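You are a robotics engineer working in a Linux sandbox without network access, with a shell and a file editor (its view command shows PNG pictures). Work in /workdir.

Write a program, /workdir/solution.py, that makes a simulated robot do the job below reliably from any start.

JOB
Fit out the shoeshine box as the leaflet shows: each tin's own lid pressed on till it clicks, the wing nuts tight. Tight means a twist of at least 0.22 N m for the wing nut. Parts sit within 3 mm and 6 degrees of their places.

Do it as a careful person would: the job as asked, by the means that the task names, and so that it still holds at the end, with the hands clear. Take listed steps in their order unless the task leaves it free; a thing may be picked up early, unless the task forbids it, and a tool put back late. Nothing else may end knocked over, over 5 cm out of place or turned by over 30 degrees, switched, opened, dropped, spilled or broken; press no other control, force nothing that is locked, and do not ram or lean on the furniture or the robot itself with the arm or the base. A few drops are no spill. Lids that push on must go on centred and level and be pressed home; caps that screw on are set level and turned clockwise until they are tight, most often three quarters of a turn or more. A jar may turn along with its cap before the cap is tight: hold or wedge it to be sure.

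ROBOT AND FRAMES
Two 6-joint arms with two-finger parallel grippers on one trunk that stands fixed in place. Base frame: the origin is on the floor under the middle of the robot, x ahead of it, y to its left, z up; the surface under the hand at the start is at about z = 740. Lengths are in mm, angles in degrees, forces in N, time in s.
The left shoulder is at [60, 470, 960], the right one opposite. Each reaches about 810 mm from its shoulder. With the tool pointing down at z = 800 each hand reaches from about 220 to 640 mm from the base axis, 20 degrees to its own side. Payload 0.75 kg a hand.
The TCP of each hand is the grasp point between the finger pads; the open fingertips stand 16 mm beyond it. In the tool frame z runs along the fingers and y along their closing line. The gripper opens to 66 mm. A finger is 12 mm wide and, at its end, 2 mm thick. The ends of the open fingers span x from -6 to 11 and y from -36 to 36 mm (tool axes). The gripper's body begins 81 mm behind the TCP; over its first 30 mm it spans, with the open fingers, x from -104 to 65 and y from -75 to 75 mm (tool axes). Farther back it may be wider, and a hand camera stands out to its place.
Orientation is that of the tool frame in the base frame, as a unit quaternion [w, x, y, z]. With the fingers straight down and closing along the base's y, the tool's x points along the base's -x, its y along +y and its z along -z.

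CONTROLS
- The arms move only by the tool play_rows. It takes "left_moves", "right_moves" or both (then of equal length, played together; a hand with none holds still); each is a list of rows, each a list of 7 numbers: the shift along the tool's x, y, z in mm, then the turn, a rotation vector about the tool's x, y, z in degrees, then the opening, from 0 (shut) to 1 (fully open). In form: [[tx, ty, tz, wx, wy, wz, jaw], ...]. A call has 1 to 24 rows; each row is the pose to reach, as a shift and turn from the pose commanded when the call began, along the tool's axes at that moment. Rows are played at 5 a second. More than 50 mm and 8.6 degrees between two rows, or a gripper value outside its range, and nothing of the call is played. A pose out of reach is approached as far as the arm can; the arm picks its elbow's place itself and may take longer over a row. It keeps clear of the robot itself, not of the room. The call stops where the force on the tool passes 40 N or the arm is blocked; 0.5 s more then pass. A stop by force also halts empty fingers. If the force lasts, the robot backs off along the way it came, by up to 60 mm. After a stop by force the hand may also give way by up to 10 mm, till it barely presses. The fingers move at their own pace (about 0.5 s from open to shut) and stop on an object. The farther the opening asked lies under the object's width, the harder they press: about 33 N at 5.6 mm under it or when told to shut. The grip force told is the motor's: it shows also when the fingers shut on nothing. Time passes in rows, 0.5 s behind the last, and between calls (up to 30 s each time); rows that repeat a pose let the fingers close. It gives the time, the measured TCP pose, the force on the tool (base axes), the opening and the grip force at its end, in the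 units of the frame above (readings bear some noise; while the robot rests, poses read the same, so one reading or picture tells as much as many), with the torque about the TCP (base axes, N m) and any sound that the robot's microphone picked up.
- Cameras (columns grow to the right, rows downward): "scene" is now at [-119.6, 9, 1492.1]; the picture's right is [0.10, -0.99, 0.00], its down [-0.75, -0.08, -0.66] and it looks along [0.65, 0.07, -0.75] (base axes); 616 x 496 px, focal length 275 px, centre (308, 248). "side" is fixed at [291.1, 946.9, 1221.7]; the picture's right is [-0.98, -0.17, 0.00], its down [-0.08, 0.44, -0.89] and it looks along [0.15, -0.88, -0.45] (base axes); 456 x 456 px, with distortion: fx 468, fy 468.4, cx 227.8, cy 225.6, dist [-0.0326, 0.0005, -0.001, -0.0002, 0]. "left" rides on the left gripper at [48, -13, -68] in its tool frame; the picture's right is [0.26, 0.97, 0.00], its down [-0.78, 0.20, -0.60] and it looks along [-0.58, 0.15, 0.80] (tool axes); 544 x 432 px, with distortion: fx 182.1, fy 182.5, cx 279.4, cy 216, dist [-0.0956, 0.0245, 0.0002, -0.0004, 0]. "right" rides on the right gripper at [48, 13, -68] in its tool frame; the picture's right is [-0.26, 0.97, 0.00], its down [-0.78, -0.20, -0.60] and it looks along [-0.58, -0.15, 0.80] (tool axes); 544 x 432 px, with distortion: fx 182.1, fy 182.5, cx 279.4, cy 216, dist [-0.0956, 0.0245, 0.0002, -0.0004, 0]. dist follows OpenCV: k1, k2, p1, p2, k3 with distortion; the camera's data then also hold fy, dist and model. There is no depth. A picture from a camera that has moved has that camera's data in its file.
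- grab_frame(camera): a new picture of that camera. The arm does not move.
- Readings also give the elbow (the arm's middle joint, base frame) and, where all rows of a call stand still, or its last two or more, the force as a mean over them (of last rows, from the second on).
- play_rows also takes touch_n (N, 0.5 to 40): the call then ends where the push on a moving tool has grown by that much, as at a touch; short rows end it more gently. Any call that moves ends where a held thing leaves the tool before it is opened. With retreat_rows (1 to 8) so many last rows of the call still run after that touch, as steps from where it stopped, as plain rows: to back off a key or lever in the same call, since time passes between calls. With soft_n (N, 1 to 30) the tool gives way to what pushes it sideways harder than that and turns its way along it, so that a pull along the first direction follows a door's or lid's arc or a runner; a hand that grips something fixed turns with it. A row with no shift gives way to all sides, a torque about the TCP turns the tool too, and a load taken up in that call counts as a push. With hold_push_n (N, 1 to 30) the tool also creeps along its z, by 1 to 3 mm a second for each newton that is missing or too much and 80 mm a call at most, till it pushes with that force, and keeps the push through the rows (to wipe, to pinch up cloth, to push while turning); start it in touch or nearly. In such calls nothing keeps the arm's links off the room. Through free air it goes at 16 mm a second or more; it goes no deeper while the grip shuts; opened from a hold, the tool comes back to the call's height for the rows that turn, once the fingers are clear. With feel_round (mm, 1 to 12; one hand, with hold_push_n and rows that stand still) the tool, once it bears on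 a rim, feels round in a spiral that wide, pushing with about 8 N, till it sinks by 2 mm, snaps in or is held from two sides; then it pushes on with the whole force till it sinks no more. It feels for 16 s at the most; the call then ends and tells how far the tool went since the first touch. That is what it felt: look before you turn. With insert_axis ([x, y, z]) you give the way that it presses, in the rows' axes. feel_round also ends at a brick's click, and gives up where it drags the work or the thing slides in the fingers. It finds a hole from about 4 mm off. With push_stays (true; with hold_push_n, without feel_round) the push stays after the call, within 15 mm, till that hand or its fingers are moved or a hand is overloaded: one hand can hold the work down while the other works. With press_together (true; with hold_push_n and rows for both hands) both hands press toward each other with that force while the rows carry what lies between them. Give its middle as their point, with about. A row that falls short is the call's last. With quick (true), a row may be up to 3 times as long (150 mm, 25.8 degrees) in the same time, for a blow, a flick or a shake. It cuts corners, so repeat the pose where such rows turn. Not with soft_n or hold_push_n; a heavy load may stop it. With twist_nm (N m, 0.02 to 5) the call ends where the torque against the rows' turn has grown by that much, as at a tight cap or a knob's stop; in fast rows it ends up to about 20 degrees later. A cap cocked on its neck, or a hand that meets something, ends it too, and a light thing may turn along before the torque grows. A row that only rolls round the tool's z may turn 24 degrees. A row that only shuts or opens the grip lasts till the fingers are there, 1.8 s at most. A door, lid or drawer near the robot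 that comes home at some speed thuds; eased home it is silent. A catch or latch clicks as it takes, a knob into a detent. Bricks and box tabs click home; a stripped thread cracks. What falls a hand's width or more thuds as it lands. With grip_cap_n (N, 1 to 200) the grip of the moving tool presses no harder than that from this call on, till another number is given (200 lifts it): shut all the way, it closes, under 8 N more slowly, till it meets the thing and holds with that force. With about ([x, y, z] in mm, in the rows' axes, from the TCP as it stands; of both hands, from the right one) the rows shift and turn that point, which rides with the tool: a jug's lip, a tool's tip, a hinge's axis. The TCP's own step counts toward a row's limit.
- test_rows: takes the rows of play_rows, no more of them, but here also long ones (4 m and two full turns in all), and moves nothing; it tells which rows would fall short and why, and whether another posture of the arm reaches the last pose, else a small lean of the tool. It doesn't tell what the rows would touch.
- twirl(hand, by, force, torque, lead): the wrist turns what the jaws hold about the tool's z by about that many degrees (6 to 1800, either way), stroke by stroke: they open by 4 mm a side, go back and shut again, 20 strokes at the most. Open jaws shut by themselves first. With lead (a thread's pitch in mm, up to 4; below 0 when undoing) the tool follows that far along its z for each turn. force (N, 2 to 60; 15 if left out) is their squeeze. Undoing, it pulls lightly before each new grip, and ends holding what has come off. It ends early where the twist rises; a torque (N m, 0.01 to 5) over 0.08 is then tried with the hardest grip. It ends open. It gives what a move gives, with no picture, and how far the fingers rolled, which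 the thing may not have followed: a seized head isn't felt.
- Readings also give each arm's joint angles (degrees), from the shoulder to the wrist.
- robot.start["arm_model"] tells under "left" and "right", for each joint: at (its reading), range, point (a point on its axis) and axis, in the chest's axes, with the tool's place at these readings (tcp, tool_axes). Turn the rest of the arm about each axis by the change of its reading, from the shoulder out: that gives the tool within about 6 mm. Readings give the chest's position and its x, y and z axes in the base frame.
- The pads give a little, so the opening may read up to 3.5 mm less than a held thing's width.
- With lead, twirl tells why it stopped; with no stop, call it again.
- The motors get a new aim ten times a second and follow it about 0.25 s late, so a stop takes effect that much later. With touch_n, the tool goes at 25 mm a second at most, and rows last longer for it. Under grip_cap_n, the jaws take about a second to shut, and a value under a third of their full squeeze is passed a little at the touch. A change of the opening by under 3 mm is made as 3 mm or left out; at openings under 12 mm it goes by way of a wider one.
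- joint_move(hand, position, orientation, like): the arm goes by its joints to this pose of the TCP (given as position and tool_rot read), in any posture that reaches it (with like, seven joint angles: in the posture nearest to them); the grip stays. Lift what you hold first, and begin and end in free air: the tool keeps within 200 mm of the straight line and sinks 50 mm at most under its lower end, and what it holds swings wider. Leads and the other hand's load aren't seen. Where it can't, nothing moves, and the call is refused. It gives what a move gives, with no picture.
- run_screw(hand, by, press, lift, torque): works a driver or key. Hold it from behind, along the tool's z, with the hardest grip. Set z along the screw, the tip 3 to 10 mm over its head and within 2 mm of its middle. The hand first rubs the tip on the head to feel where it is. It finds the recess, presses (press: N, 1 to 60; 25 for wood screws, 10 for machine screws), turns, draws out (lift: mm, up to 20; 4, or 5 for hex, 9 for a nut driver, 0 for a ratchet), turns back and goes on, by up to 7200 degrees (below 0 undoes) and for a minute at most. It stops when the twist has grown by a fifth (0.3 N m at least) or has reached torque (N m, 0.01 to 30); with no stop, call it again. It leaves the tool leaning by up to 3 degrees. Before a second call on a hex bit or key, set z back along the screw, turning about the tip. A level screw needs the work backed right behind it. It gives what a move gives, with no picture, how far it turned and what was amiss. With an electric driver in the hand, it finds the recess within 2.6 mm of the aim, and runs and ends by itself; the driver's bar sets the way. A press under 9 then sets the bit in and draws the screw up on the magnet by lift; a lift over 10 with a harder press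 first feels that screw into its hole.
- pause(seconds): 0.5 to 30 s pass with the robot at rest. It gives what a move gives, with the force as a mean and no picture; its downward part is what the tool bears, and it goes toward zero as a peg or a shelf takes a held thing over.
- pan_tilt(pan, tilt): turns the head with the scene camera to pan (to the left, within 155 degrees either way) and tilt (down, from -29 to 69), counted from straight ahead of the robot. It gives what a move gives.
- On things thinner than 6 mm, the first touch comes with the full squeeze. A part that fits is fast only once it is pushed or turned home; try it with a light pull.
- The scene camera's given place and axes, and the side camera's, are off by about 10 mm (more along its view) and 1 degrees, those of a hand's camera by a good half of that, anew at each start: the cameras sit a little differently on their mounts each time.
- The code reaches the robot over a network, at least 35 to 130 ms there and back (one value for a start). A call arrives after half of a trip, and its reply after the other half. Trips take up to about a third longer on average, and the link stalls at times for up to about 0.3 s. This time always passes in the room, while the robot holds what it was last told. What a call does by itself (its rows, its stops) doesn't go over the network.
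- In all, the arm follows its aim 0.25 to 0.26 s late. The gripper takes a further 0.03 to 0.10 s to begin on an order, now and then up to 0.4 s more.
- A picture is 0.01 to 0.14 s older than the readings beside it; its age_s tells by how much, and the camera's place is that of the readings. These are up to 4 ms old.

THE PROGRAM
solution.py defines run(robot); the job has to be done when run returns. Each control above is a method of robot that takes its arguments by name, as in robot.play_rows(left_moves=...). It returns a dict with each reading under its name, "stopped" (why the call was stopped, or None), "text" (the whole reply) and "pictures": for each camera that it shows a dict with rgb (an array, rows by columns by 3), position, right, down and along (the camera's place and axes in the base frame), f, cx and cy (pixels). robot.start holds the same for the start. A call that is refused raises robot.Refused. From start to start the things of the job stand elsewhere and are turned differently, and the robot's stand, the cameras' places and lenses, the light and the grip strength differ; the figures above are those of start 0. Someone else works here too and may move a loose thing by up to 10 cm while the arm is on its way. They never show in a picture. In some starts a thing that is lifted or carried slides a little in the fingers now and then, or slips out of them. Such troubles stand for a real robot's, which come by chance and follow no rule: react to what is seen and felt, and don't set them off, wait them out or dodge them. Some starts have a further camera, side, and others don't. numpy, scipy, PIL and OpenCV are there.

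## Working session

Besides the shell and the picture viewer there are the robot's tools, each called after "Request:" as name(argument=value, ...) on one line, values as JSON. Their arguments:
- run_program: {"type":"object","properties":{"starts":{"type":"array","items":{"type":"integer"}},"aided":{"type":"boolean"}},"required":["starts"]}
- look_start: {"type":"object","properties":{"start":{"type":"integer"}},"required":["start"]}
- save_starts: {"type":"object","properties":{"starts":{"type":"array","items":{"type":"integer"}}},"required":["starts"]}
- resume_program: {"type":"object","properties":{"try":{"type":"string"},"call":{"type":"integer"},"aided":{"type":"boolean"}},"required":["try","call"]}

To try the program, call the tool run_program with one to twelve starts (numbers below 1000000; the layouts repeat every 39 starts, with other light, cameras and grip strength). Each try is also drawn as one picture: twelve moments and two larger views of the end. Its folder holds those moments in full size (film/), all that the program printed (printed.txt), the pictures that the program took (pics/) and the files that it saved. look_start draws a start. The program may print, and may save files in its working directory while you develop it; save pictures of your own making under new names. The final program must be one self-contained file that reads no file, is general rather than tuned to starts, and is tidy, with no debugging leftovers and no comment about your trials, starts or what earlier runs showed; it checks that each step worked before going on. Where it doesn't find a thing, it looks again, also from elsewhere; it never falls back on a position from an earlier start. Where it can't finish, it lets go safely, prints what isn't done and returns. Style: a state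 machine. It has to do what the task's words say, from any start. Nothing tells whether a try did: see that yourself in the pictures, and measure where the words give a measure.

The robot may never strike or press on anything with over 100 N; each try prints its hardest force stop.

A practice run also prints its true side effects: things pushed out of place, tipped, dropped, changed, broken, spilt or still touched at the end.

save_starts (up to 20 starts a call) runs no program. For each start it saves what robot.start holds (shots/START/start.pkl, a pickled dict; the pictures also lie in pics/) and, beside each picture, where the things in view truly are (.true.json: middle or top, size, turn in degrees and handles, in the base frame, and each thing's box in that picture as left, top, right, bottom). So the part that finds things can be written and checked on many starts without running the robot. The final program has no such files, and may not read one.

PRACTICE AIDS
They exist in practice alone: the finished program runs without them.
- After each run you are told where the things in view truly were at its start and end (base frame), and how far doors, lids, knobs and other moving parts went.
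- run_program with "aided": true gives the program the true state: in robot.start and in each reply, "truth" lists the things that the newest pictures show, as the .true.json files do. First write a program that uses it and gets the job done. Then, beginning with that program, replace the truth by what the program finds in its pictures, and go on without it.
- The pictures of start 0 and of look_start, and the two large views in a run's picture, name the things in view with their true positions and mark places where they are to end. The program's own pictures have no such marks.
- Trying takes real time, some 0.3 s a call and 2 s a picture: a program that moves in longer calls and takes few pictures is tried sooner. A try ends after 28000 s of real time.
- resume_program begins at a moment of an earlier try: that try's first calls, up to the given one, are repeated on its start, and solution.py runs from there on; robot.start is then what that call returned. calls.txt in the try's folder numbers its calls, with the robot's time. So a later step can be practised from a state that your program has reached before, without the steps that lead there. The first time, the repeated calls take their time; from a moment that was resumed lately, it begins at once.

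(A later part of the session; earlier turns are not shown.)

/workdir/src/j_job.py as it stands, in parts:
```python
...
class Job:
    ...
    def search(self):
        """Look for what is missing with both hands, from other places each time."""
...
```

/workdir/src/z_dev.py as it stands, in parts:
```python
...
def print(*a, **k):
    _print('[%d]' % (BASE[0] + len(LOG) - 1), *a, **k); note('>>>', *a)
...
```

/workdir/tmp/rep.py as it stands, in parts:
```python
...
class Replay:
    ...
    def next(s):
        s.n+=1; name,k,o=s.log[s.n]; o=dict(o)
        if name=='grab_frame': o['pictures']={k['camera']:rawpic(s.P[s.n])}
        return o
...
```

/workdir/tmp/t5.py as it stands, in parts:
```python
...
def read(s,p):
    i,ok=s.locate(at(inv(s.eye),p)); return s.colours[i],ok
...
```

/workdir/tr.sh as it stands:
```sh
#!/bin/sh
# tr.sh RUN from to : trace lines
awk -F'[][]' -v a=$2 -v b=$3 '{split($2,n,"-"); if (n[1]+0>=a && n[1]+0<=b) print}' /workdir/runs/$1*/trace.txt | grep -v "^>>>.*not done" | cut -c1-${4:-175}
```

Request:
run_program(starts=[132,133,134,135,136,137,138,139,140,141,142,143], aided=true)

```text
start 132: the program ran to its end; ended at 1503 s after 986 calls; force stops 2, the hardest at 40 N; side effects: none; picture: runs/038_start132/film.png
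truly, at the start (base frame, mm): shoeshine box middle [610.0, 72.0, 815.0], turned -91.0 degrees; long divider middle [552.0, -159.0, 764.0], turned 9.0 degrees; short divider middle [558.0, -201.0, 764.0], turned 9.0 degrees; short divider middle [565.0, -242.0, 764.0], turned 9.0 degrees; small black polish tin middle [408.0, 287.0, 751.0], turned 92.0 degrees; small brown polish tin middle [430.0, 375.0, 751.0], turned -116.0 degrees; small neutral polish tin middle [417.0, -23.0, 751.0], turned -20.0 degrees; blue-capped bottle middle [611.0, 371.0, 784.0], turned 57.0 degrees; red-capped bottle middle [324.0, 403.0, 784.0], turned 94.0 degrees; round dauber middle [345.0, -282.0, 782.0], turned 167.0 degrees; round dauber middle [721.0, -280.0, 782.0], turned 93.0 degrees; footrest bar middle [297.0, 81.0, 748.0], turned -91.0 degrees; rubber-topped foot pad middle [458.0, -436.0, 753.0], turned 9.0 degrees; black tin lid middle [314.0, 519.0, 745.0], turned 151.0 degrees; brown tin lid middle [373.0, 172.0, 745.0], turned 88.0 degrees; neutral tin lid middle [525.0, 443.0, 745.0], turned 26.0 degrees
truly, at the end (base frame, mm): shoeshine box middle [429.0, 39.0, 815.0], turned -82.0 degrees; long divider middle [430.0, 39.0, 770.0], turned 98.0 degrees; short divider middle [424.0, 86.0, 770.0], turned 8.0 degrees; short divider middle [437.0, -7.0, 770.0], turned 8.0 degrees; small black polish tin middle [378.0, 127.0, 756.0], turned -42.0 degrees; small brown polish tin middle [389.0, 34.0, 756.0], turned 137.0 degrees; small neutral polish tin middle [404.0, -59.0, 756.0], turned -113.0 degrees; blue-capped bottle middle [455.0, 139.0, 789.0], turned 121.0 degrees; red-capped bottle middle [481.0, -49.0, 789.0], turned -7.0 degrees; round dauber middle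 [465.0, 65.0, 787.0], turned 130.0 degrees; round dauber middle [470.0, 23.0, 787.0], turned 106.0 degrees; footrest bar middle [430.0, 39.0, 870.0], turned -82.0 degrees; rubber-topped foot pad middle [430.0, 38.0, 878.0], turned -82.0 degrees; black tin lid middle [378.0, 127.0, 764.0], turned -75.0 degrees; brown tin lid middle [389.0, 34.0, 764.0], turned 68.0 degrees; neutral tin lid middle [404.0, -59.0, 764.0], turned -65.0 degrees
[986] the box is fitted out
[986] calls 987 real 1497 cpu 94

start 133: the program ran to its end; ended at 1341 s after 885 calls; force stops 0; side effects: none; picture: runs/038_start133/film.png
truly, at the start (base frame, mm): shoeshine box middle [492.0, 50.0, 815.0], turned -90.0 degrees; long divider middle [473.0, -178.0, 764.0], turned -8.0 degrees; short divider middle [468.0, -220.0, 764.0], turned -8.0 degrees; short divider middle [462.0, -262.0, 764.0], turned -8.0 degrees; small black polish tin middle [420.0, 395.0, 751.0], turned -170.0 degrees; small brown polish tin middle [436.0, 532.0, 751.0], turned -154.0 degrees; small neutral polish tin middle [384.0, 294.0, 751.0], turned 156.0 degrees; blue-capped bottle middle [470.0, 290.0, 784.0], turned -160.0 degrees; red-capped bottle middle [318.0, 423.0, 784.0], turned 143.0 degrees; round dauber middle [619.0, -276.0, 782.0], turned -160.0 degrees; round dauber middle [612.0, -86.0, 782.0], turned -138.0 degrees; footrest bar middle [285.0, 21.0, 748.0], turned -90.0 degrees; rubber-topped foot pad middle [710.0, -412.0, 753.0], turned -72.0 degrees; black tin lid middle [316.0, 540.0, 745.0], turned 52.0 degrees; brown tin lid middle [633.0, 345.0, 745.0], turned 119.0 degrees; neutral tin lid middle [520.0, 399.0, 745.0], turned 23.0 degrees
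truly, at the end (base frame, mm): shoeshine box middle [446.0, 58.0, 815.0], turned -98.0 degrees; long divider middle [446.0, 58.0, 770.0], turned 82.0 degrees; short divider middle [452.0, 105.0, 770.0], turned -8.0 degrees; short divider middle [439.0, 11.0, 770.0], turned 172.0 degrees; small black polish tin middle [420.0, 157.0, 756.0], turned 31.0 degrees; small brown polish tin middle [406.0, 63.0, 756.0], turned -156.0 degrees; small neutral polish tin middle [394.0, -32.0, 756.0], turned -137.0 degrees; blue-capped bottle middle [497.0, 147.0, 789.0], turned 102.0 degrees; red-capped bottle middle [471.0, -42.0, 789.0], turned 40.0 degrees; round dauber middle [482.0, 32.0, 787.0], turned -113.0 degrees; round dauber middle [487.0, 73.0, 787.0], turned -137.0 degrees; footrest bar middle [446.0, 57.0, 870.0], turned -98.0 degrees; rubber-topped foot pad middle [447.0, 58.0, 878.0], turned 82.0 degrees; black tin lid middle [420.0, 157.0, 764.0], turned -44.0 degrees; brown tin lid middle [406.0, 63.0, 764.0], turned 84.0 degrees; neutral tin lid middle [394.0, -32.0, 764.0], turned -64.0 degrees
[885] the box is fitted out
[885] calls 886 real 1393 cpu 86

start 134: the program ran to its end; ended at 618 s after 360 calls; force stops 0; side effects: none; picture: runs/038_start134/film.png
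truly, at the start (base frame, mm): shoeshine box middle [592.0, 46.0, 815.0], turned -83.0 degrees; long divider middle [434.0, -158.0, 764.0], turned 0.0 degrees; short divider middle [434.0, -200.0, 764.0], turned 0.0 degrees; short divider middle [434.0, -242.0, 764.0], turned 0.0 degrees; small black polish tin middle [588.0, 342.0, 751.0], turned -115.0 degrees; small brown polish tin middle [384.0, 474.0, 751.0], turned 102.0 degrees; small neutral polish tin middle [402.0, 26.0, 751.0], turned 94.0 degrees; blue-capped bottle middle [667.0, 272.0, 784.0], turned -179.0 degrees; red-capped bottle middle [680.0, 397.0, 784.0], turned 158.0 degrees; round dauber middle [575.0, -357.0, 782.0], turned -101.0 degrees; round dauber middle [568.0, -261.0, 782.0], turned -45.0 degrees; footrest bar middle [306.0, 64.0, 748.0], turned -91.0 degrees; rubber-topped foot pad middle [339.0, -428.0, 756.0], turned -103.0 degrees; black tin lid middle [421.0, 182.0, 745.0], turned 149.0 degrees; brown tin lid middle [294.0, 288.0, 745.0], turned 19.0 degrees; neutral tin lid middle [478.0, 393.0, 745.0], turned -105.0 degrees
truly, at the end (base frame, mm): shoeshine box middle [467.0, 91.0, 815.0], turned -97.0 degrees; long divider middle [468.0, 91.0, 770.0], turned 83.0 degrees; short divider middle [437.0, -195.0, 764.0], turned -1.0 degrees; short divider middle [435.0, -238.0, 764.0], turned -1.0 degrees; small black polish tin middle [588.0, 342.0, 751.0], turned -115.0 degrees; small brown polish tin middle [384.0, 474.0, 751.0], turned 102.0 degrees; small neutral polish tin middle [480.0, 304.0, 751.0], turned 19.0 degrees; blue-capped bottle middle [667.0, 272.0, 784.0], turned -179.0 degrees; red-capped bottle middle [680.0, 397.0, 784.0], turned 158.0 degrees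; round dauber middle [575.0, -357.0, 782.0], turned -101.0 degrees; round dauber middle [568.0, -261.0, 782.0], turned -45.0 degrees; footrest bar middle [306.0, 64.0, 748.0], turned -91.0 degrees; rubber-topped foot pad middle [339.0, -428.0, 756.0], turned -103.0 degrees; black tin lid middle [387.0, 320.0, 745.0], turned 124.0 degrees; brown tin lid middle [294.0, 288.0, 745.0], turned 19.0 degrees; neutral tin lid middle [478.0, 393.0, 745.0], turned -105.0 degrees
[175] INSERT: the short divider does not go in
[203] INSERT: the right arm can't reach there
[263] INSERT: the short divider does not go in
[267] INSERT: the right arm has no free way
[310] INSERT: the right arm can't reach there
[343] INSERT: the right arm can't reach there
[360] not done: short, short, black tin, brown tin, neutral tin, black lid, brown lid, neutral lid, blue bottle, dauber, dauber, red bottle, bar, nut, nut, pad
[360] calls 361 real 797 cpu 67

start 135: the program ran to its end; ended at 1398 s after 889 calls; force stops 1, the hardest at 40 N; side effects: none; picture: runs/038_start135/film.png
truly, at the start (base frame, mm): shoeshine box middle [561.0, -81.0, 815.0], turned -5.0 degrees; long divider middle [462.0, -233.0, 764.0], turned 3.0 degrees; short divider middle [464.0, -275.0, 764.0], turned 3.0 degrees; short divider middle [466.0, -316.0, 764.0], turned 3.0 degrees; small black polish tin middle [587.0, 291.0, 751.0], turned 80.0 degrees; small brown polish tin middle [584.0, 463.0, 751.0], turned 63.0 degrees; small neutral polish tin middle [454.0, 200.0, 751.0], turned 21.0 degrees; blue-capped bottle middle [505.0, 72.0, 784.0], turned -32.0 degrees; red-capped bottle middle [654.0, 181.0, 784.0], turned -20.0 degrees; round dauber middle [706.0, -378.0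, 782.0], turned 83.0 degrees; round dauber middle [715.0, -463.0, 782.0], turned 54.0 degrees; footrest bar middle [355.0, 0.0, 748.0], turned -90.0 degrees; rubber-topped foot pad middle [395.0, -461.0, 754.0], turned 165.0 degrees; black tin lid middle [479.0, 317.0, 745.0], turned -40.0 degrees; brown tin lid middle [353.0, 245.0, 745.0], turned -65.0 degrees; neutral tin lid middle [614.0, 79.0, 745.0], turned -8.0 degrees
truly, at the end (base frame, mm): shoeshine box middle [421.0, 14.0, 815.0], turned -86.0 degrees; long divider middle [421.0, 14.0, 770.0], turned 94.0 degrees; short divider middle [418.0, 61.0, 770.0], turned -176.0 degrees; short divider middle [424.0, -33.0, 770.0], turned -176.0 degrees; small black polish tin middle [376.0, 106.0, 756.0], turned -142.0 degrees; small brown polish tin middle [382.0, 12.0, 756.0], turned 32.0 degrees; small neutral polish tin middle [388.0, -85.0, 756.0], turned -56.0 degrees; blue-capped bottle middle [454.0, 111.0, 789.0], turned -53.0 degrees; red-capped bottle middle [466.0, -80.0, 789.0], turned -19.0 degrees; round dauber middle [458.0, 37.0, 787.0], turned 131.0 degrees; round dauber middle [460.0, -5.0, 787.0], turned 62.0 degrees; footrest bar middle [421.0, 13.0, 870.0], turned -86.0 degrees; rubber-topped foot pad middle [395.0, -461.0, 754.0], turned 165.0 degrees; black tin lid middle [376.0, 106.0, 764.0], turned -51.0 degrees; brown tin lid middle [382.0, 12.0, 764.0], turned 172.0 degrees; neutral tin lid middle [388.0, -85.0, 764.0], turned -4.0 degrees
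[475] PICK: the left hand has no proper hold
[688] PICK: the left hand has no proper hold
[866] PICK: the left hand has no proper hold
[888] not done: nut, pad
[889] calls 890 real 1380 cpu 134

start 136: the program ran to its end; ended at 1379 s after 876 calls; force stops 0; side effects: none; picture: runs/038_start136/film.png
truly, at the start (base frame, mm): shoeshine box middle [568.0, 25.0, 815.0], turned -86.0 degrees; long divider middle [495.0, -176.0, 764.0], turned 0.0 degrees; short divider middle [495.0, -218.0, 764.0], turned 0.0 degrees; short divider middle [495.0, -260.0, 764.0], turned 0.0 degrees; small black polish tin middle [617.0, 287.0, 751.0], turned 76.0 degrees; small brown polish tin middle [391.0, 490.0, 751.0], turned -101.0 degrees; small neutral polish tin middle [344.0, 281.0, 751.0], turned -85.0 degrees; blue-capped bottle middle [277.0, 352.0, 784.0], turned -168.0 degrees; red-capped bottle middle [401.0, 209.0, 784.0], turned -162.0 degrees; round dauber middle [380.0, 22.0, 782.0], turned 38.0 degrees; round dauber middle [612.0, -266.0, 782.0], turned 46.0 degrees; footrest bar middle [281.0, 48.0, 748.0], turned -94.0 degrees; rubber-topped foot pad middle [477.0, -456.0, 753.0], turned -41.0 degrees; black tin lid middle [286.0, 560.0, 745.0], turned -177.0 degrees; brown tin lid middle [554.0, 415.0, 745.0], turned -36.0 degrees; neutral tin lid middle [483.0, 286.0, 745.0], turned -155.0 degrees
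truly, at the end (base frame, mm): shoeshine box middle [429.0, 65.0, 815.0], turned -76.0 degrees; long divider middle [428.0, 65.0, 770.0], turned 104.0 degrees; short divider middle [418.0, 111.0, 770.0], turned 14.0 degrees; short divider middle [439.0, 19.0, 770.0], turned 14.0 degrees; small black polish tin middle [367.0, 148.0, 756.0], turned 105.0 degrees; small brown polish tin middle [391.0, 56.0, 756.0], turned 128.0 degrees; small neutral polish tin middle [414.0, -37.0, 756.0], turned 32.0 degrees; blue-capped bottle middle [444.0, 167.0, 789.0], turned 117.0 degrees; red-capped bottle middle [490.0, -18.0, 789.0], turned 102.0 degrees; round dauber middle [462.0, 95.0, 787.0], turned 27.0 degrees; round dauber middle [471.0, 54.0, 787.0], turned 50.0 degrees; footrest bar middle [429.0, 65.0, 870.0], turned -76.0 degrees; rubber-topped foot pad middle [430.0, 65.0, 878.0], turned 104.0 degrees; black tin lid middle [367.0, 148.0, 764.0], turned -58.0 degrees; brown tin lid middle [391.0, 56.0, 764.0], turned -23.0 degrees; neutral tin lid middle [414.0, -37.0, 764.0], turned -47.0 degrees
[876] the box is fitted out
[876] calls 877 real 1425 cpu 95

start 137: the program ran to its end; ended at 488 s after 287 calls; force stops 0; side effects: none; picture: runs/038_start137/film.png
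truly, at the start (base frame, mm): shoeshine box middle [568.0, 119.0, 815.0], turned -171.0 degrees; long divider middle [466.0, -193.0, 764.0], turned -5.0 degrees; short divider middle [463.0, -235.0, 764.0], turned -5.0 degrees; short divider middle [459.0, -277.0, 764.0], turned -5.0 degrees; small black polish tin middle [571.0, 443.0, 751.0], turned 30.0 degrees; small brown polish tin middle [458.0, 423.0, 751.0], turned 51.0 degrees; small neutral polish tin middle [590.0, 342.0, 751.0], turned -156.0 degrees; blue-capped bottle middle [420.0, 558.0, 784.0], turned -96.0 degrees; red-capped bottle middle [688.0, 289.0, 784.0], turned -65.0 degrees; round dauber middle [697.0, -87.0, 782.0], turned 129.0 degrees; round dauber middle [730.0, -404.0, 782.0], turned 48.0 degrees; footrest bar middle [355.0, 50.0, 748.0], turned -90.0 degrees; rubber-topped foot pad middle [579.0, -454.0, 756.0], turned 116.0 degrees; black tin lid middle [324.0, 527.0, 745.0], turned 166.0 degrees; brown tin lid middle [463.0, 300.0, 745.0], turned -83.0 degrees; neutral tin lid middle [351.0, 421.0, 745.0], turned -68.0 degrees
truly, at the end (base frame, mm): shoeshine box middle [423.0, 55.0, 815.0], turned -76.0 degrees; long divider middle [423.0, 57.0, 770.0], turned 104.0 degrees; short divider middle [451.0, -239.0, 764.0], turned 176.0 degrees; short divider middle [459.0, -282.0, 764.0], turned -4.0 degrees; small black polish tin middle [571.0, 443.0, 751.0], turned 30.0 degrees; small brown polish tin middle [458.0, 423.0, 751.0], turned 51.0 degrees; small neutral polish tin middle [590.0, 342.0, 751.0], turned -156.0 degrees; blue-capped bottle middle [420.0, 558.0, 784.0], turned -96.0 degrees; red-capped bottle middle [688.0, 289.0, 784.0], turned -65.0 degrees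; round dauber middle [697.0, -87.0, 782.0], turned 129.0 degrees; round dauber middle [730.0, -404.0, 782.0], turned 48.0 degrees; footrest bar middle [325.0, -370.0, 748.0], turned 90.0 degrees; rubber-topped foot pad middle [579.0, -454.0, 756.0], turned 116.0 degrees; black tin lid middle [324.0, 527.0, 745.0], turned 166.0 degrees; brown tin lid middle [463.0, 300.0, 745.0], turned -83.0 degrees; neutral tin lid middle [351.0, 421.0, 745.0], turned -68.0 degrees
[145] INSERT: the short divider does not go in
[163] INSERT: the right arm can't reach there
[214] INSERT: the short divider does not go in
[218] INSERT: the right arm has no free way
[271] INSERT: the short divider does not go in
[275] INSERT: the right arm has no free way
[287] not done: short, short, black tin, brown tin, neutral tin, black lid, brown lid, neutral lid, blue bottle, dauber, dauber, red bottle, bar, nut, nut, pad
[287] calls 288 real 651 cpu 58

start 138: the program ran to its end; ended at 1455 s after 977 calls; force stops 0; side effects: none; picture: runs/038_start138/film.png
truly, at the start (base frame, mm): shoeshine box middle [591.0, 45.0, 815.0], turned -87.0 degrees; long divider middle [505.0, -170.0, 764.0], turned 0.0 degrees; short divider middle [505.0, -212.0, 764.0], turned 0.0 degrees; short divider middle [505.0, -254.0, 764.0], turned 0.0 degrees; small black polish tin middle [395.0, 521.0, 751.0], turned -158.0 degrees; small brown polish tin middle [493.0, 430.0, 751.0], turned 104.0 degrees; small neutral polish tin middle [432.0, 290.0, 751.0], turned 34.0 degrees; blue-capped bottle middle [723.0, 354.0, 784.0], turned 1.0 degrees; red-capped bottle middle [652.0, 281.0, 784.0], turned 163.0 degrees; round dauber middle [313.0, -236.0, 782.0], turned -55.0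 degrees; round dauber middle [407.0, 2.0, 782.0], turned -74.0 degrees; footrest bar middle [346.0, 37.0, 748.0], turned -91.0 degrees; rubber-topped foot pad middle [399.0, -441.0, 756.0], turned -137.0 degrees; black tin lid middle [674.0, 443.0, 745.0], turned 0.0 degrees; brown tin lid middle [339.0, 288.0, 745.0], turned -59.0 degrees; neutral tin lid middle [375.0, 424.0, 745.0], turned 126.0 degrees
truly, at the end (base frame, mm): shoeshine box middle [419.0, 61.0, 815.0], turned -78.0 degrees; long divider middle [419.0, 62.0, 770.0], turned 102.0 degrees; short divider middle [409.0, 108.0, 770.0], turned 12.0 degrees; short divider middle [429.0, 16.0, 770.0], turned 12.0 degrees; small black polish tin middle [360.0, 146.0, 756.0], turned 59.0 degrees; small brown polish tin middle [380.0, 54.0, 756.0], turned 152.0 degrees; small neutral polish tin middle [402.0, -40.0, 756.0], turned 139.0 degrees; blue-capped bottle middle [437.0, 161.0, 789.0], turned 23.0 degrees; red-capped bottle middle [476.0, -24.0, 789.0], turned 116.0 degrees; round dauber middle [462.0, 49.0, 787.0], turned -107.0 degrees; round dauber middle [453.0, 90.0, 787.0], turned 20.0 degrees; footrest bar middle [418.0, 62.0, 870.0], turned -78.0 degrees; rubber-topped foot pad middle [418.0, 63.0, 878.0], turned 103.0 degrees; black tin lid middle [360.0, 146.0, 764.0], turned 37.0 degrees; brown tin lid middle [380.0, 54.0, 764.0], turned -93.0 degrees; neutral tin lid middle [402.0, -40.0, 764.0], turned -161.0 degrees
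[583] INSERT: the left arm was stopped on its way
[977] the box is fitted out
[977] calls 978 real 1556 cpu 113

start 139: the program ran to its end; ended at 473 s after 298 calls; force stops 3, the hardest at 40 N; side effects: none; picture: runs/038_start139/film.png
truly, at the start (base frame, mm): shoeshine box middle [515.0, 28.0, 815.0], turned -88.0 degrees; long divider middle [449.0, -181.0, 764.0], turned -6.0 degrees; short divider middle [444.0, -223.0, 764.0], turned -6.0 degrees; short divider middle [440.0, -264.0, 764.0], turned -6.0 degrees; small black polish tin middle [595.0, 507.0, 751.0], turned -173.0 degrees; small brown polish tin middle [403.0, 467.0, 751.0], turned 130.0 degrees; small neutral polish tin middle [478.0, 252.0, 751.0], turned -4.0 degrees; blue-capped bottle middle [660.0, 142.0, 784.0], turned -139.0 degrees; red-capped bottle middle [597.0, 377.0, 784.0], turned 70.0 degrees; round dauber middle [388.0, -453.0, 782.0], turned -157.0 degrees; round dauber middle [287.0, -266.0, 782.0], turned 116.0 degrees; footrest bar middle [306.0, 102.0, 748.0], turned -89.0 degrees; rubber-topped foot pad middle [668.0, -329.0, 753.0], turned 81.0 degrees; black tin lid middle [296.0, 477.0, 745.0], turned 31.0 degrees; brown tin lid middle [456.0, 361.0, 745.0], turned -93.0 degrees; neutral tin lid middle [287.0, 360.0, 745.0], turned 96.0 degrees
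truly, at the end (base frame, mm): shoeshine box middle [414.0, 59.0, 824.0], turned -101.0 degrees; long divider middle [411.0, 59.0, 779.0], turned 79.0 degrees; short divider middle [445.0, -224.0, 764.0], turned -6.0 degrees; short divider middle [440.0, -264.0, 764.0], turned -6.0 degrees; small black polish tin middle [595.0, 507.0, 751.0], turned -173.0 degrees; small brown polish tin middle [403.0, 467.0, 751.0], turned 130.0 degrees; small neutral polish tin middle [544.0, 273.0, 751.0], turned -66.0 degrees; blue-capped bottle middle [660.0, 142.0, 784.0], turned -139.0 degrees; red-capped bottle middle [597.0, 377.0, 784.0], turned 70.0 degrees; round dauber middle [388.0, -453.0, 782.0], turned -157.0 degrees; round dauber middle [287.0, -266.0, 782.0], turned 116.0 degrees; footrest bar middle [295.0, 105.0, 748.0], turned -89.0 degrees; rubber-topped foot pad middle [668.0, -329.0, 753.0], turned 81.0 degrees; black tin lid middle [296.0, 477.0, 745.0], turned 31.0 degrees; brown tin lid middle [456.0, 361.0, 745.0], turned -93.0 degrees; neutral tin lid middle [287.0, 360.0, 745.0], turned 96.0 degrees
[71] SET_DOWN: the left arm was stopped on its way
[179] INSERT: the box is not where it was
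[213] MOVE_BOX: the left hand has no proper hold
[238] MOVE_BOX: the left hand has no proper hold
[264] MOVE_BOX: the left hand has no proper hold
[291] MOVE_BOX: the left hand has no proper hold
[298] not done: short, short, black tin, brown tin, neutral tin, black lid, brown lid, neutral lid, blue bottle, dauber, dauber, red bottle, bar, nut, nut, pad
[298] calls 299 real 554 cpu 55

start 140: the program ran to its end; ended at 1678 s after 1073 calls; force stops 0; side effects: none; picture: runs/038_start140/film.png
truly, at the start (base frame, mm): shoeshine box middle [578.0, 71.0, 815.0], turned 77.0 degrees; long divider middle [472.0, -189.0, 764.0], turned -7.0 degrees; short divider middle [467.0, -230.0, 764.0], turned -7.0 degrees; short divider middle [462.0, -272.0, 764.0], turned -7.0 degrees; small black polish tin middle [578.0, 410.0, 751.0], turned 11.0 degrees; small brown polish tin middle [448.0, 483.0, 751.0], turned -29.0 degrees; small neutral polish tin middle [302.0, 374.0, 751.0], turned -16.0 degrees; blue-capped bottle middle [403.0, 383.0, 784.0], turned 76.0 degrees; red-capped bottle middle [472.0, 391.0, 784.0], turned 79.0 degrees; round dauber middle [595.0, -134.0, 782.0], turned -146.0 degrees; round dauber middle [650.0, -208.0, 782.0], turned 152.0 degrees; footrest bar middle [311.0, 25.0, 748.0], turned -97.0 degrees; rubber-topped foot pad middle [404.0, -391.0, 760.0], turned -5.0 degrees; black tin lid middle [564.0, 303.0, 745.0], turned -155.0 degrees; brown tin lid middle [451.0, 581.0, 745.0], turned 124.0 degrees; neutral tin lid middle [320.0, 255.0, 745.0], turned 105.0 degrees
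truly, at the end (base frame, mm): shoeshine box middle [440.0, 66.0, 815.0], turned 98.0 degrees; long divider middle [440.0, 66.0, 770.0], turned 98.0 degrees; short divider middle [433.0, 112.0, 770.0], turned 8.0 degrees; short divider middle [447.0, 19.0, 770.0], turned -172.0 degrees; small black polish tin middle [491.0, -21.0, 756.0], turned -60.0 degrees; small brown polish tin middle [479.0, 72.0, 756.0], turned -91.0 degrees; small neutral polish tin middle [465.0, 166.0, 756.0], turned -75.0 degrees; blue-capped bottle middle [414.0, -33.0, 789.0], turned -41.0 degrees; red-capped bottle middle [388.0, 155.0, 789.0], turned -103.0 degrees; round dauber middle [404.0, 39.0, 787.0], turned -148.0 degrees; round dauber middle [398.0, 81.0, 787.0], turned -170.0 degrees; footrest bar middle [440.0, 67.0, 870.0], turned -82.0 degrees; rubber-topped foot pad middle [404.0, -391.0, 760.0], turned -5.0 degrees; black tin lid middle [491.0, -21.0, 764.0], turned 151.0 degrees; brown tin lid middle [479.0, 72.0, 764.0], turned 72.0 degrees; neutral tin lid middle [465.0, 166.0, 764.0], turned 13.0 degrees
[167] INSERT: the short divider does not go in
[202] INSERT: the short divider does not go in
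[257] INSERT: the short divider does not go in
[1009] MOVE_BOX: the left hand has no proper hold
[1024] MOVE_BOX: the left hand has no proper hold
[1039] MOVE_BOX: the left hand has no proper hold
[1054] MOVE_BOX: the left hand has no proper hold
[1069] MOVE_BOX: the left hand has no proper hold
[1073] not done: pad
[1073] calls 1074 real 1851 cpu 104

start 141: the program ran to its end; ended at 366 s after 205 calls; force stops 0; side effects: none; picture: runs/038_start141/film.png
truly, at the start (base frame, mm): shoeshine box middle [569.0, -9.0, 815.0], turned 74.0 degrees; long divider middle [531.0, -226.0, 764.0], turned 1.0 degrees; short divider middle [533.0, -268.0, 764.0], turned 1.0 degrees; short divider middle [534.0, -310.0, 764.0], turned 1.0 degrees; small black polish tin middle [456.0, 335.0, 751.0], turned -35.0 degrees; small brown polish tin middle [569.0, 424.0, 751.0], turned 48.0 degrees; small neutral polish tin middle [340.0, 218.0, 751.0], turned -162.0 degrees; blue-capped bottle middle [522.0, 252.0, 784.0], turned -60.0 degrees; red-capped bottle middle [570.0, 336.0, 784.0], turned -103.0 degrees; round dauber middle [695.0, -313.0, 782.0], turned -115.0 degrees; round dauber middle [564.0, -481.0, 782.0], turned -54.0 degrees; footrest bar middle [377.0, -17.0, 748.0], turned -88.0 degrees; rubber-topped foot pad middle [490.0, -386.0, 760.0], turned -1.0 degrees; black tin lid middle [331.0, 358.0, 745.0], turned 126.0 degrees; brown tin lid middle [405.0, 548.0, 745.0], turned 75.0 degrees; neutral tin lid middle [693.0, 286.0, 745.0], turned -173.0 degrees
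truly, at the end (base frame, mm): shoeshine box middle [426.0, 17.0, 815.0], turned 94.0 degrees; long divider middle [426.0, 15.0, 770.0], turned 94.0 degrees; short divider middle [397.0, -561.0, 742.0], turned 172.0 degrees; short divider middle [533.0, -311.0, 764.0], turned 1.0 degrees; small black polish tin middle [456.0, 335.0, 751.0], turned -35.0 degrees; small brown polish tin middle [569.0, 424.0, 751.0], turned 48.0 degrees; small neutral polish tin middle [340.0, 218.0, 751.0], turned -162.0 degrees; blue-capped bottle middle [522.0, 252.0, 784.0], turned -60.0 degrees; red-capped bottle middle [570.0, 336.0, 784.0], turned -103.0 degrees; round dauber middle [695.0, -313.0, 782.0], turned -115.0 degrees; round dauber middle [564.0, -481.0, 782.0], turned -54.0 degrees; footrest bar middle [629.0, 509.0, 748.0], turned -30.0 degrees; rubber-topped foot pad middle [490.0, -386.0, 760.0], turned -1.0 degrees; black tin lid middle [331.0, 358.0, 745.0], turned 126.0 degrees; brown tin lid middle [405.0, 548.0, 745.0], turned 75.0 degrees; neutral tin lid middle [693.0, 286.0, 745.0], turned -173.0 degrees
[69] APPROACH: the neutral tin is not where it was
[149] INSERT: the short divider does not go in
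[185] INSERT: the short divider does not go in
[192] SET_DOWN: the right arm can't reach there
[196] SET_DOWN: the right arm has no free way
[197] SET_DOWN: the right arm has no free way
[198] SET_DOWN: the right arm has no free way
[199] SET_DOWN: the right arm has no free way
[200] SET_DOWN: the right arm has no free way
[200] not done: short, short, black tin, brown tin, neutral tin, black lid, brown lid, neutral lid, blue bottle, dauber, dauber, red bottle, bar, nut, nut, pad
[205] calls 206 real 564 cpu 70

start 142: the program ran to its end; ended at 1364 s after 911 calls; force stops 0; side effects: none; picture: runs/038_start142/film.png
truly, at the start (base frame, mm): shoeshine box middle [562.0, -10.0, 815.0], turned 108.0 degrees; long divider middle [505.0, -220.0, 764.0], turned 0.0 degrees; short divider middle [505.0, -262.0, 764.0], turned 0.0 degrees; short divider middle [505.0, -304.0, 764.0], turned 0.0 degrees; small black polish tin middle [570.0, 380.0, 751.0], turned -69.0 degrees; small brown polish tin middle [472.0, 343.0, 751.0], turned -139.0 degrees; small neutral polish tin middle [441.0, 228.0, 751.0], turned -110.0 degrees; blue-capped bottle middle [544.0, 208.0, 784.0], turned 63.0 degrees; red-capped bottle middle [687.0, 356.0, 784.0], turned -90.0 degrees; round dauber middle [548.0, -496.0, 782.0], turned -120.0 degrees; round dauber middle [687.0, -298.0, 782.0], turned 128.0 degrees; footrest bar middle [324.0, -17.0, 748.0], turned -88.0 degrees; rubber-topped foot pad middle [448.0, -382.0, 760.0], turned 0.0 degrees; black tin lid middle [402.0, 495.0, 745.0], turned 122.0 degrees; brown tin lid middle [330.0, 212.0, 745.0], turned 168.0 degrees; neutral tin lid middle [355.0, 353.0, 745.0], turned -67.0 degrees
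truly, at the end (base frame, mm): shoeshine box middle [430.0, 20.0, 815.0], turned 95.0 degrees; long divider middle [430.0, 19.0, 770.0], turned 95.0 degrees; short divider middle [426.0, 66.0, 770.0], turned 5.0 degrees; short divider middle [434.0, -28.0, 770.0], turned -175.0 degrees; small black polish tin middle [476.0, -73.0, 756.0], turned -144.0 degrees; small brown polish tin middle [468.0, 22.0, 756.0], turned 171.0 degrees; small neutral polish tin middle [461.0, 118.0, 756.0], turned 85.0 degrees; blue-capped bottle middle [399.0, -78.0, 789.0], turned 2.0 degrees; red-capped bottle middle [383.0, 112.0, 789.0], turned -92.0 degrees; round dauber middle [389.0, 37.0, 787.0], turned -66.0 degrees; round dauber middle [393.0, -4.0, 787.0], turned -153.0 degrees; footrest bar middle [430.0, 20.0, 870.0], turned 94.0 degrees; rubber-topped foot pad middle [430.0, 20.0, 878.0], turned -86.0 degrees; black tin lid middle [476.0, -73.0, 764.0], turned 10.0 degrees; brown tin lid middle [468.0, 22.0, 764.0], turned 68.0 degrees; neutral tin lid middle [461.0, 118.0, 764.0], turned 178.0 degrees
[188] INSERT: the right arm can't reach there
[222] INSERT: the left arm was stopped on its way
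[261] INSERT: the left arm was stopped on its way
[911] the box is fitted out
[911] calls 912 real 1445 cpu 103

start 143: the program ran to its end; ended at 674 s after 403 calls; force stops 0; side effects: none; picture: runs/038_start143/film.png
truly, at the start (base frame, mm): shoeshine box middle [505.0, -20.0, 815.0], turned -90.0 degrees; long divider middle [488.0, -216.0, 764.0], turned -3.0 degrees; short divider middle [486.0, -258.0, 764.0], turned -3.0 degrees; short divider middle [484.0, -300.0, 764.0], turned -3.0 degrees; small black polish tin middle [362.0, 327.0, 751.0], turned 13.0 degrees; small brown polish tin middle [686.0, 282.0, 751.0], turned -127.0 degrees; small neutral polish tin middle [645.0, 200.0, 751.0], turned -90.0 degrees; blue-capped bottle middle [463.0, 307.0, 784.0], turned -1.0 degrees; red-capped bottle middle [576.0, 256.0, 784.0], turned -14.0 degrees; round dauber middle [687.0, -416.0, 782.0], turned -133.0 degrees; round dauber middle [317.0, -430.0, 782.0], turned -131.0 degrees; footrest bar middle [365.0, 5.0, 748.0], turned -87.0 degrees; rubber-topped foot pad middle [458.0, -391.0, 760.0], turned 4.0 degrees; black tin lid middle [474.0, 221.0, 745.0], turned 53.0 degrees; brown tin lid middle [368.0, 221.0, 745.0], turned -93.0 degrees; neutral tin lid middle [655.0, 422.0, 745.0], turned -89.0 degrees
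truly, at the end (base frame, mm): shoeshine box middle [417.0, 33.0, 815.0], turned -80.0 degrees; long divider middle [418.0, 33.0, 770.0], turned 100.0 degrees; short divider middle [410.0, 79.0, 770.0], turned 10.0 degrees; short divider middle [426.0, -13.0, 770.0], turned 10.0 degrees; small black polish tin middle [363.0, 120.0, 756.0], turned -132.0 degrees; small brown polish tin middle [379.0, 26.0, 756.0], turned -107.0 degrees; small neutral polish tin middle [396.0, -67.0, 756.0], turned -116.0 degrees; blue-capped bottle middle [463.0, 307.0, 784.0], turned -1.0 degrees; red-capped bottle middle [576.0, 256.0, 784.0], turned -14.0 degrees; round dauber middle [687.0, -416.0, 782.0], turned -133.0 degrees; round dauber middle [317.0, -430.0, 782.0], turned -131.0 degrees; footrest bar middle [451.0, 541.0, 748.0], turned 0.0 degrees; rubber-topped foot pad middle [458.0, -391.0, 760.0], turned 4.0 degrees; black tin lid middle [363.0, 116.0, 769.0], turned 167.0 degrees; brown tin lid middle [448.0, 419.0, 745.0], turned -93.0 degrees; neutral tin lid middle [655.0, 422.0, 745.0], turned -89.0 degrees
[321] VERIFY: the black lid is not in its place
[342] SEARCH: a part is missing
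[362] SEARCH: a part is missing
[382] SEARCH: a part is missing
[402] SEARCH: a part is missing
[403] not done: black lid, brown lid, neutral lid, blue bottle, dauber, dauber, red bottle, bar, nut, nut, pad
[403] calls 404 real 666 cpu 84
```

```bash
cd /workdir && grep "==\|>>>" runs/038_start134/trace.txt | cut -c1-150 | sed -n '10,26p'; ./tr.sh 038_start134 140 176 130
```

```text
== [52-61] t116 cpu1 SET_DOWN -> LOOK_OVER (485.5 298.9 740.0) true [480.0, 304.0, 751.0] yaw 19.0 tilt 0
== [61-63] t120 cpu0 LOOK_OVER -> PLAN 
== [63-63] t120 cpu1 PLAN -> APPROACH wing nut at (374.5 -55.1 740.0) -> (440.0 -465.0 740.0) right cost 0.0 lean 0 drop 0
== [63-66] t127 cpu0 APPROACH -> PICK 
== [66-73] t134 cpu0 PICK -> SET_DOWN 
== [73-82] t146 cpu0 SET_DOWN -> LOOK_OVER (442.5 -464.2 740.0) 
== [82-84] t149 cpu0 LOOK_OVER -> PLAN 
== [84-84] t149 cpu1 PLAN -> MOVE_BOX (596.6 39.5) -83 -> (460.0 70.0) -95 pull 1
== [84-105] t180 cpu1 MOVE_BOX -> LOOK_OVER (459.8 68.9) -95.0 true [455.0, 74.0, 815.0] yaw -95.0 tilt 0
== [105-108] t190 cpu0 LOOK_OVER -> PLAN 
== [108-108] t190 cpu1 PLAN -> PLAN 
== [108-108] t190 cpu0 PLAN -> APPROACH long divider at (437.4 -163.8 746.0) -> box right cost 4.0 lean 35 drop 0
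== [108-110] t196 cpu0 APPROACH -> PICK 
== [110-117] t204 cpu0 PICK -> INSERT 
== [117-134] t230 cpu1 INSERT -> VERIFY 
== [134-135] t230 cpu0 VERIFY -> CHECK (1.1 0.2 0.1) true in box (-2.0 -0.2 12.0) tilt 0
== [135-135] t230 cpu0 CHECK -> LOOK_OVER 
[141]   look r box 0.82/160 bar 0.92/61 short 0.85/56 d (0.0 0.1 0.0 -0.0 -0.0 0.0)  w18.0
[143]   look r short 0.86/57 d (-0.1 0.0 0.0 -0.0 0.0 0.0)  w18.0
[147]   look r short 0.87/51 d (0.0 -0.6 0.6 -0.6 -0.5 -0.4)  w2.7
== [141-147] t253 cpu0 PICK -> INSERT 
[149]   look r box 0.79/516 short 0.85/52 d (-0.0 -0.0 0.6 -0.0 -0.8 0.1) seat (-7.7 3.2 56.0) tilt 1.0 w2.7
[151]   look r box 0.80/485 short 0.88/52 d (0.2 0.0 0.4 -0.1 -0.3 0.0) seat (3.8 -1.1 45.4) tilt 0.2 w2.7
[153]   look r box 0.79/496 short 0.89/52 d (-0.0 0.0 0.3 0.0 -0.4 0.1) seat (2.6 -0.5 37.3) tilt 0.3 w2.7
[159]   look r box 0.80/502 short 0.85/51 d (-0.1 -0.1 0.7 0.0 2.7 0.5) seat (1.3 0.4 28.4) tilt 3.1 w2.7
[161]   look r box 0.80/496 short 0.87/51 d (-0.0 0.1 0.3 -0.0 -0.4 -0.3) seat (2.0 1.8 41.9) tilt 2.9 w2.7
[167]   look r box 0.79/497 short 0.81/50 d (-0.1 -0.1 0.6 0.1 1.5 0.5) seat (1.5 0.3 28.4) tilt 1.7 w2.7
[169]   look r box 0.79/492 short 0.84/51 d (-0.1 0.1 0.4 -0.0 0.3 -0.4) seat (3.1 0.9 40.4) tilt 2.1 w2.7
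[174]   look r box 0.79/497 short 0.80/49 d (0.2 -0.1 0.8 -0.1 3.3 0.3) seat (-0.4 0.1 26.2) tilt 3.5 w2.7
== [147-175] t299 cpu1 INSERT -> RECOVER 
== [175-176] t301 cpu0 RECOVER -> LOOK_OVER 
== [176-179] t309 cpu0 LOOK_OVER -> PLAN 
```

```bash
cd /workdir && for s in 137 141 140; do echo $s; grep "==\|>>>" runs/038_start$s/trace.txt | cut -c1-150 | grep -B3 -m1 ">>> INSERT" ; done;  ./tr.sh 038_start137 112 146 130; cat tmp/ov.py | head -30
```

```text
137
== [106-106] t197 cpu0 PLAN -> APPROACH short divider at (460.3 -239.0 746.0) -> box right cost 4.5 lean 35 drop 0
== [106-109] t205 cpu0 APPROACH -> PICK 
== [109-115] t210 cpu0 PICK -> INSERT 
>>> INSERT: the short divider does not go in
141
== [102-102] t187 cpu0 PLAN -> APPROACH short divider at (527.4 -270.6 746.0) -> box right cost 5.9 lean 25 drop 0
== [102-105] t196 cpu0 APPROACH -> PICK 
== [105-111] t201 cpu0 PICK -> INSERT 
>>> INSERT: the short divider does not go in
140
== [126-126] t229 cpu0 PLAN -> APPROACH short divider at (469.3 -234.4 746.0) -> box right cost 4.0 lean 35 drop 0
== [126-129] t237 cpu0 APPROACH -> PICK 
== [129-135] t243 cpu0 PICK -> INSERT 
>>> INSERT: the short divider does not go in
[115]   look r short 0.86/51 d (-0.1 0.8 1.0 -0.0 0.1 -0.1)  w2.7
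[117]   look r box 0.76/568 short 0.85/52W d (1.7 0.4 -1.3 0.3 -6.2 0.5) seat (-1.7 1.6 54.1) tilt 5.9 w2.7
[119]   look r box 0.77/548 short 0.85/52 d (0.4 0.1 0.7 -0.1 -0.5 0.1) seat (0.6 -2.6 43.2) tilt 0.8 w2.7
[121]   look r box 0.77/536 short 0.85/52 d (0.4 0.1 0.3 0.1 0.0 -0.0) seat (0.9 0.1 37.2) tilt 0.2 w2.7
[127]   look r box 0.78/509 short 0.83/51 d (-0.0 -0.0 0.6 0.1 2.0 0.2) seat (2.8 -1.4 29.4) tilt 2.5 w2.7
[129]   look r box 0.78/532 short 0.84/52 d (0.1 0.2 0.5 -0.1 -0.3 -0.3) seat (1.4 -3.7 37.4) tilt 1.8 w2.7
[137]   look r box 0.79/500 short 0.83/49 d (0.0 -0.2 0.7 -0.0 4.2 0.4) seat (0.4 -0.2 27.5) tilt 4.8 w2.9
[139]   look r box 0.78/536 short 0.82/50 d (-0.2 0.0 0.3 -0.1 -0.5 -0.2) seat (0.8 -1.1 39.3) tilt 4.3 w2.7
[144]   look r box 0.78/499 short 0.83/48W d (1.7 0.2 3.0 -0.2 5.9 -0.5) seat (0.1 -0.2 29.3) tilt 6.4 w2.7
== [115-145] t256 cpu1 INSERT -> RECOVER 
== [145-146] t258 cpu0 RECOVER -> LOOK_OVER 
== [146-149] t266 cpu0 LOOK_OVER -> PLAN 
from dev import *
# ov.py RUN "calls" cols scale [kinds] : red = prior, green = fit
run=sys.argv[1]; calls=eval(sys.argv[2]); cols=int(sys.argv[3]); s=float(sys.argv[4]); kinds=sys.argv[5].split(',') if len(sys.argv)>5 else None
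base,items=pickle.load(open(glob.glob(f'/workdir/runs/{run}*/items.pkl')[0],'rb')); P=pics(run,base); ims=[]
for c in calls:
    v=pic(P[c]); im=canvas(v,s); box=None
    for it in items:
        if it['call']!=c or kinds is None or it['kind'] not in kinds: continue
        sc=[(SHAPES[k],T,0.3) for k,T in it['others']]+([(fingers_shape(round(max(0,it['arm'][0]))),it['arm'][1],0.7)] if it['arm'] else [])
        if os.environ.get('PRIOR','1')=='1': draw(im,v,SHAPES[it['kind']],it['T0'],sc,(0,0,255))
        if it['T'] is not None: draw(im,v,SHAPES[it['kind']],it['T'],sc,(0,255,0))
        box=v.project(at(it['T0'],SHAPES[it['kind']].middle[None]))[0]
    w=int(os.environ.get('CROP',0))
    if w and box is not None:
        u,vv=(box*s).astype(int); h=int(w*s); im=np.pad(im,((h,h),(h,h),(0,0)))[max(vv,0):max(vv,0)+2*h,max(u,0):max(u,0)+2*h]
    if 'scene' not in P[c]: im=flip(im)
    ims.append(label(im,c))
sheet(ims,cols)
```

```bash
cd /workdir && PRIOR=0 CROP=130 ./py tmp/ov.py 038_start134 "[153,159,167,174]" 2 2.2 box,short && cp tmp/a.png tmp/b.png && PRIOR=0 CROP=130 ./py tmp/ov.py 038_start137 "[121,127,137,144]" 2 2.2 box,short; cat > tmp/x2.py <<'E'
from dev import *
import re
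# all short insertions in runs 035-038: first-try success, lean, hand
for d in sorted(glob.glob('runs/03[5-8]*/trace.txt')):
    L=open(d).read().split('\n'); out=[]
    for i,l in enumerate(L):
        if 'PLAN -> APPROACH short' in l and '-> box' in l:
            m=re.search(r'box (\w+) cost (\S+) lean (\S+)',l)
            j=next((k for k in range(i,len(L)) if L[k].startswith('==') and 'INSERT ->' in L[k]),None)
            if j is None: continue
            a,b=map(int,re.search(r'\[(\d+)-(\d+)\]',L[j]).groups())
            out.append('%s%s:%s%d'%(m[1][0],m[3],'ok' if 'RECOVER' not in L[j] else 'FAIL',b-a))
    print(d[5:17],' '.join(out))
E
./py tmp/x2.py
```

```text
035_start117 
035_start118 r30:ok20 r5:ok19
035_start119 
035_start120 r25:ok18 l10:ok17 r20:ok17
035_start121 r35:ok17 r10:ok16
035_start122 
035_start123 r25:ok17 l5:ok17 r0:ok18
035_start124 r45:ok16 r20:ok18
035_start125 
035_start126 r35:ok19 l0:ok15 r10:ok16
035_start127 r40:ok20 r15:ok17
035_start128 r25:ok20 l0:ok15 l0:ok15 l0:ok16 l0:ok16 l0:ok17
036_start129 r25:ok16 r0:ok17
036_start130 r25:ok29 r5:ok15
036_start131 r35:ok15 r5:ok19
037_start131 
038_start132 r40:ok15 r15:ok19
038_start133 r20:ok18 l10:ok18 r15:ok17
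038_start134 r35:FAIL28 r35:FAIL34 r40:FAIL21
038_start135 r25:ok27 r0:ok25
038_start136 r40:ok14 r15:ok16
038_start137 r35:FAIL30 r35:FAIL27 r35:FAIL32
038_start138 r40:ok15 r15:ok14
038_start139 r25:FAIL35
038_start140 r35:FAIL32 r40:FAIL28 r15:ok17
038_start141 r25:FAIL38
038_start142 r30:ok17 r5:FAIL30
038_start143 r35:ok19 r10:ok17
```

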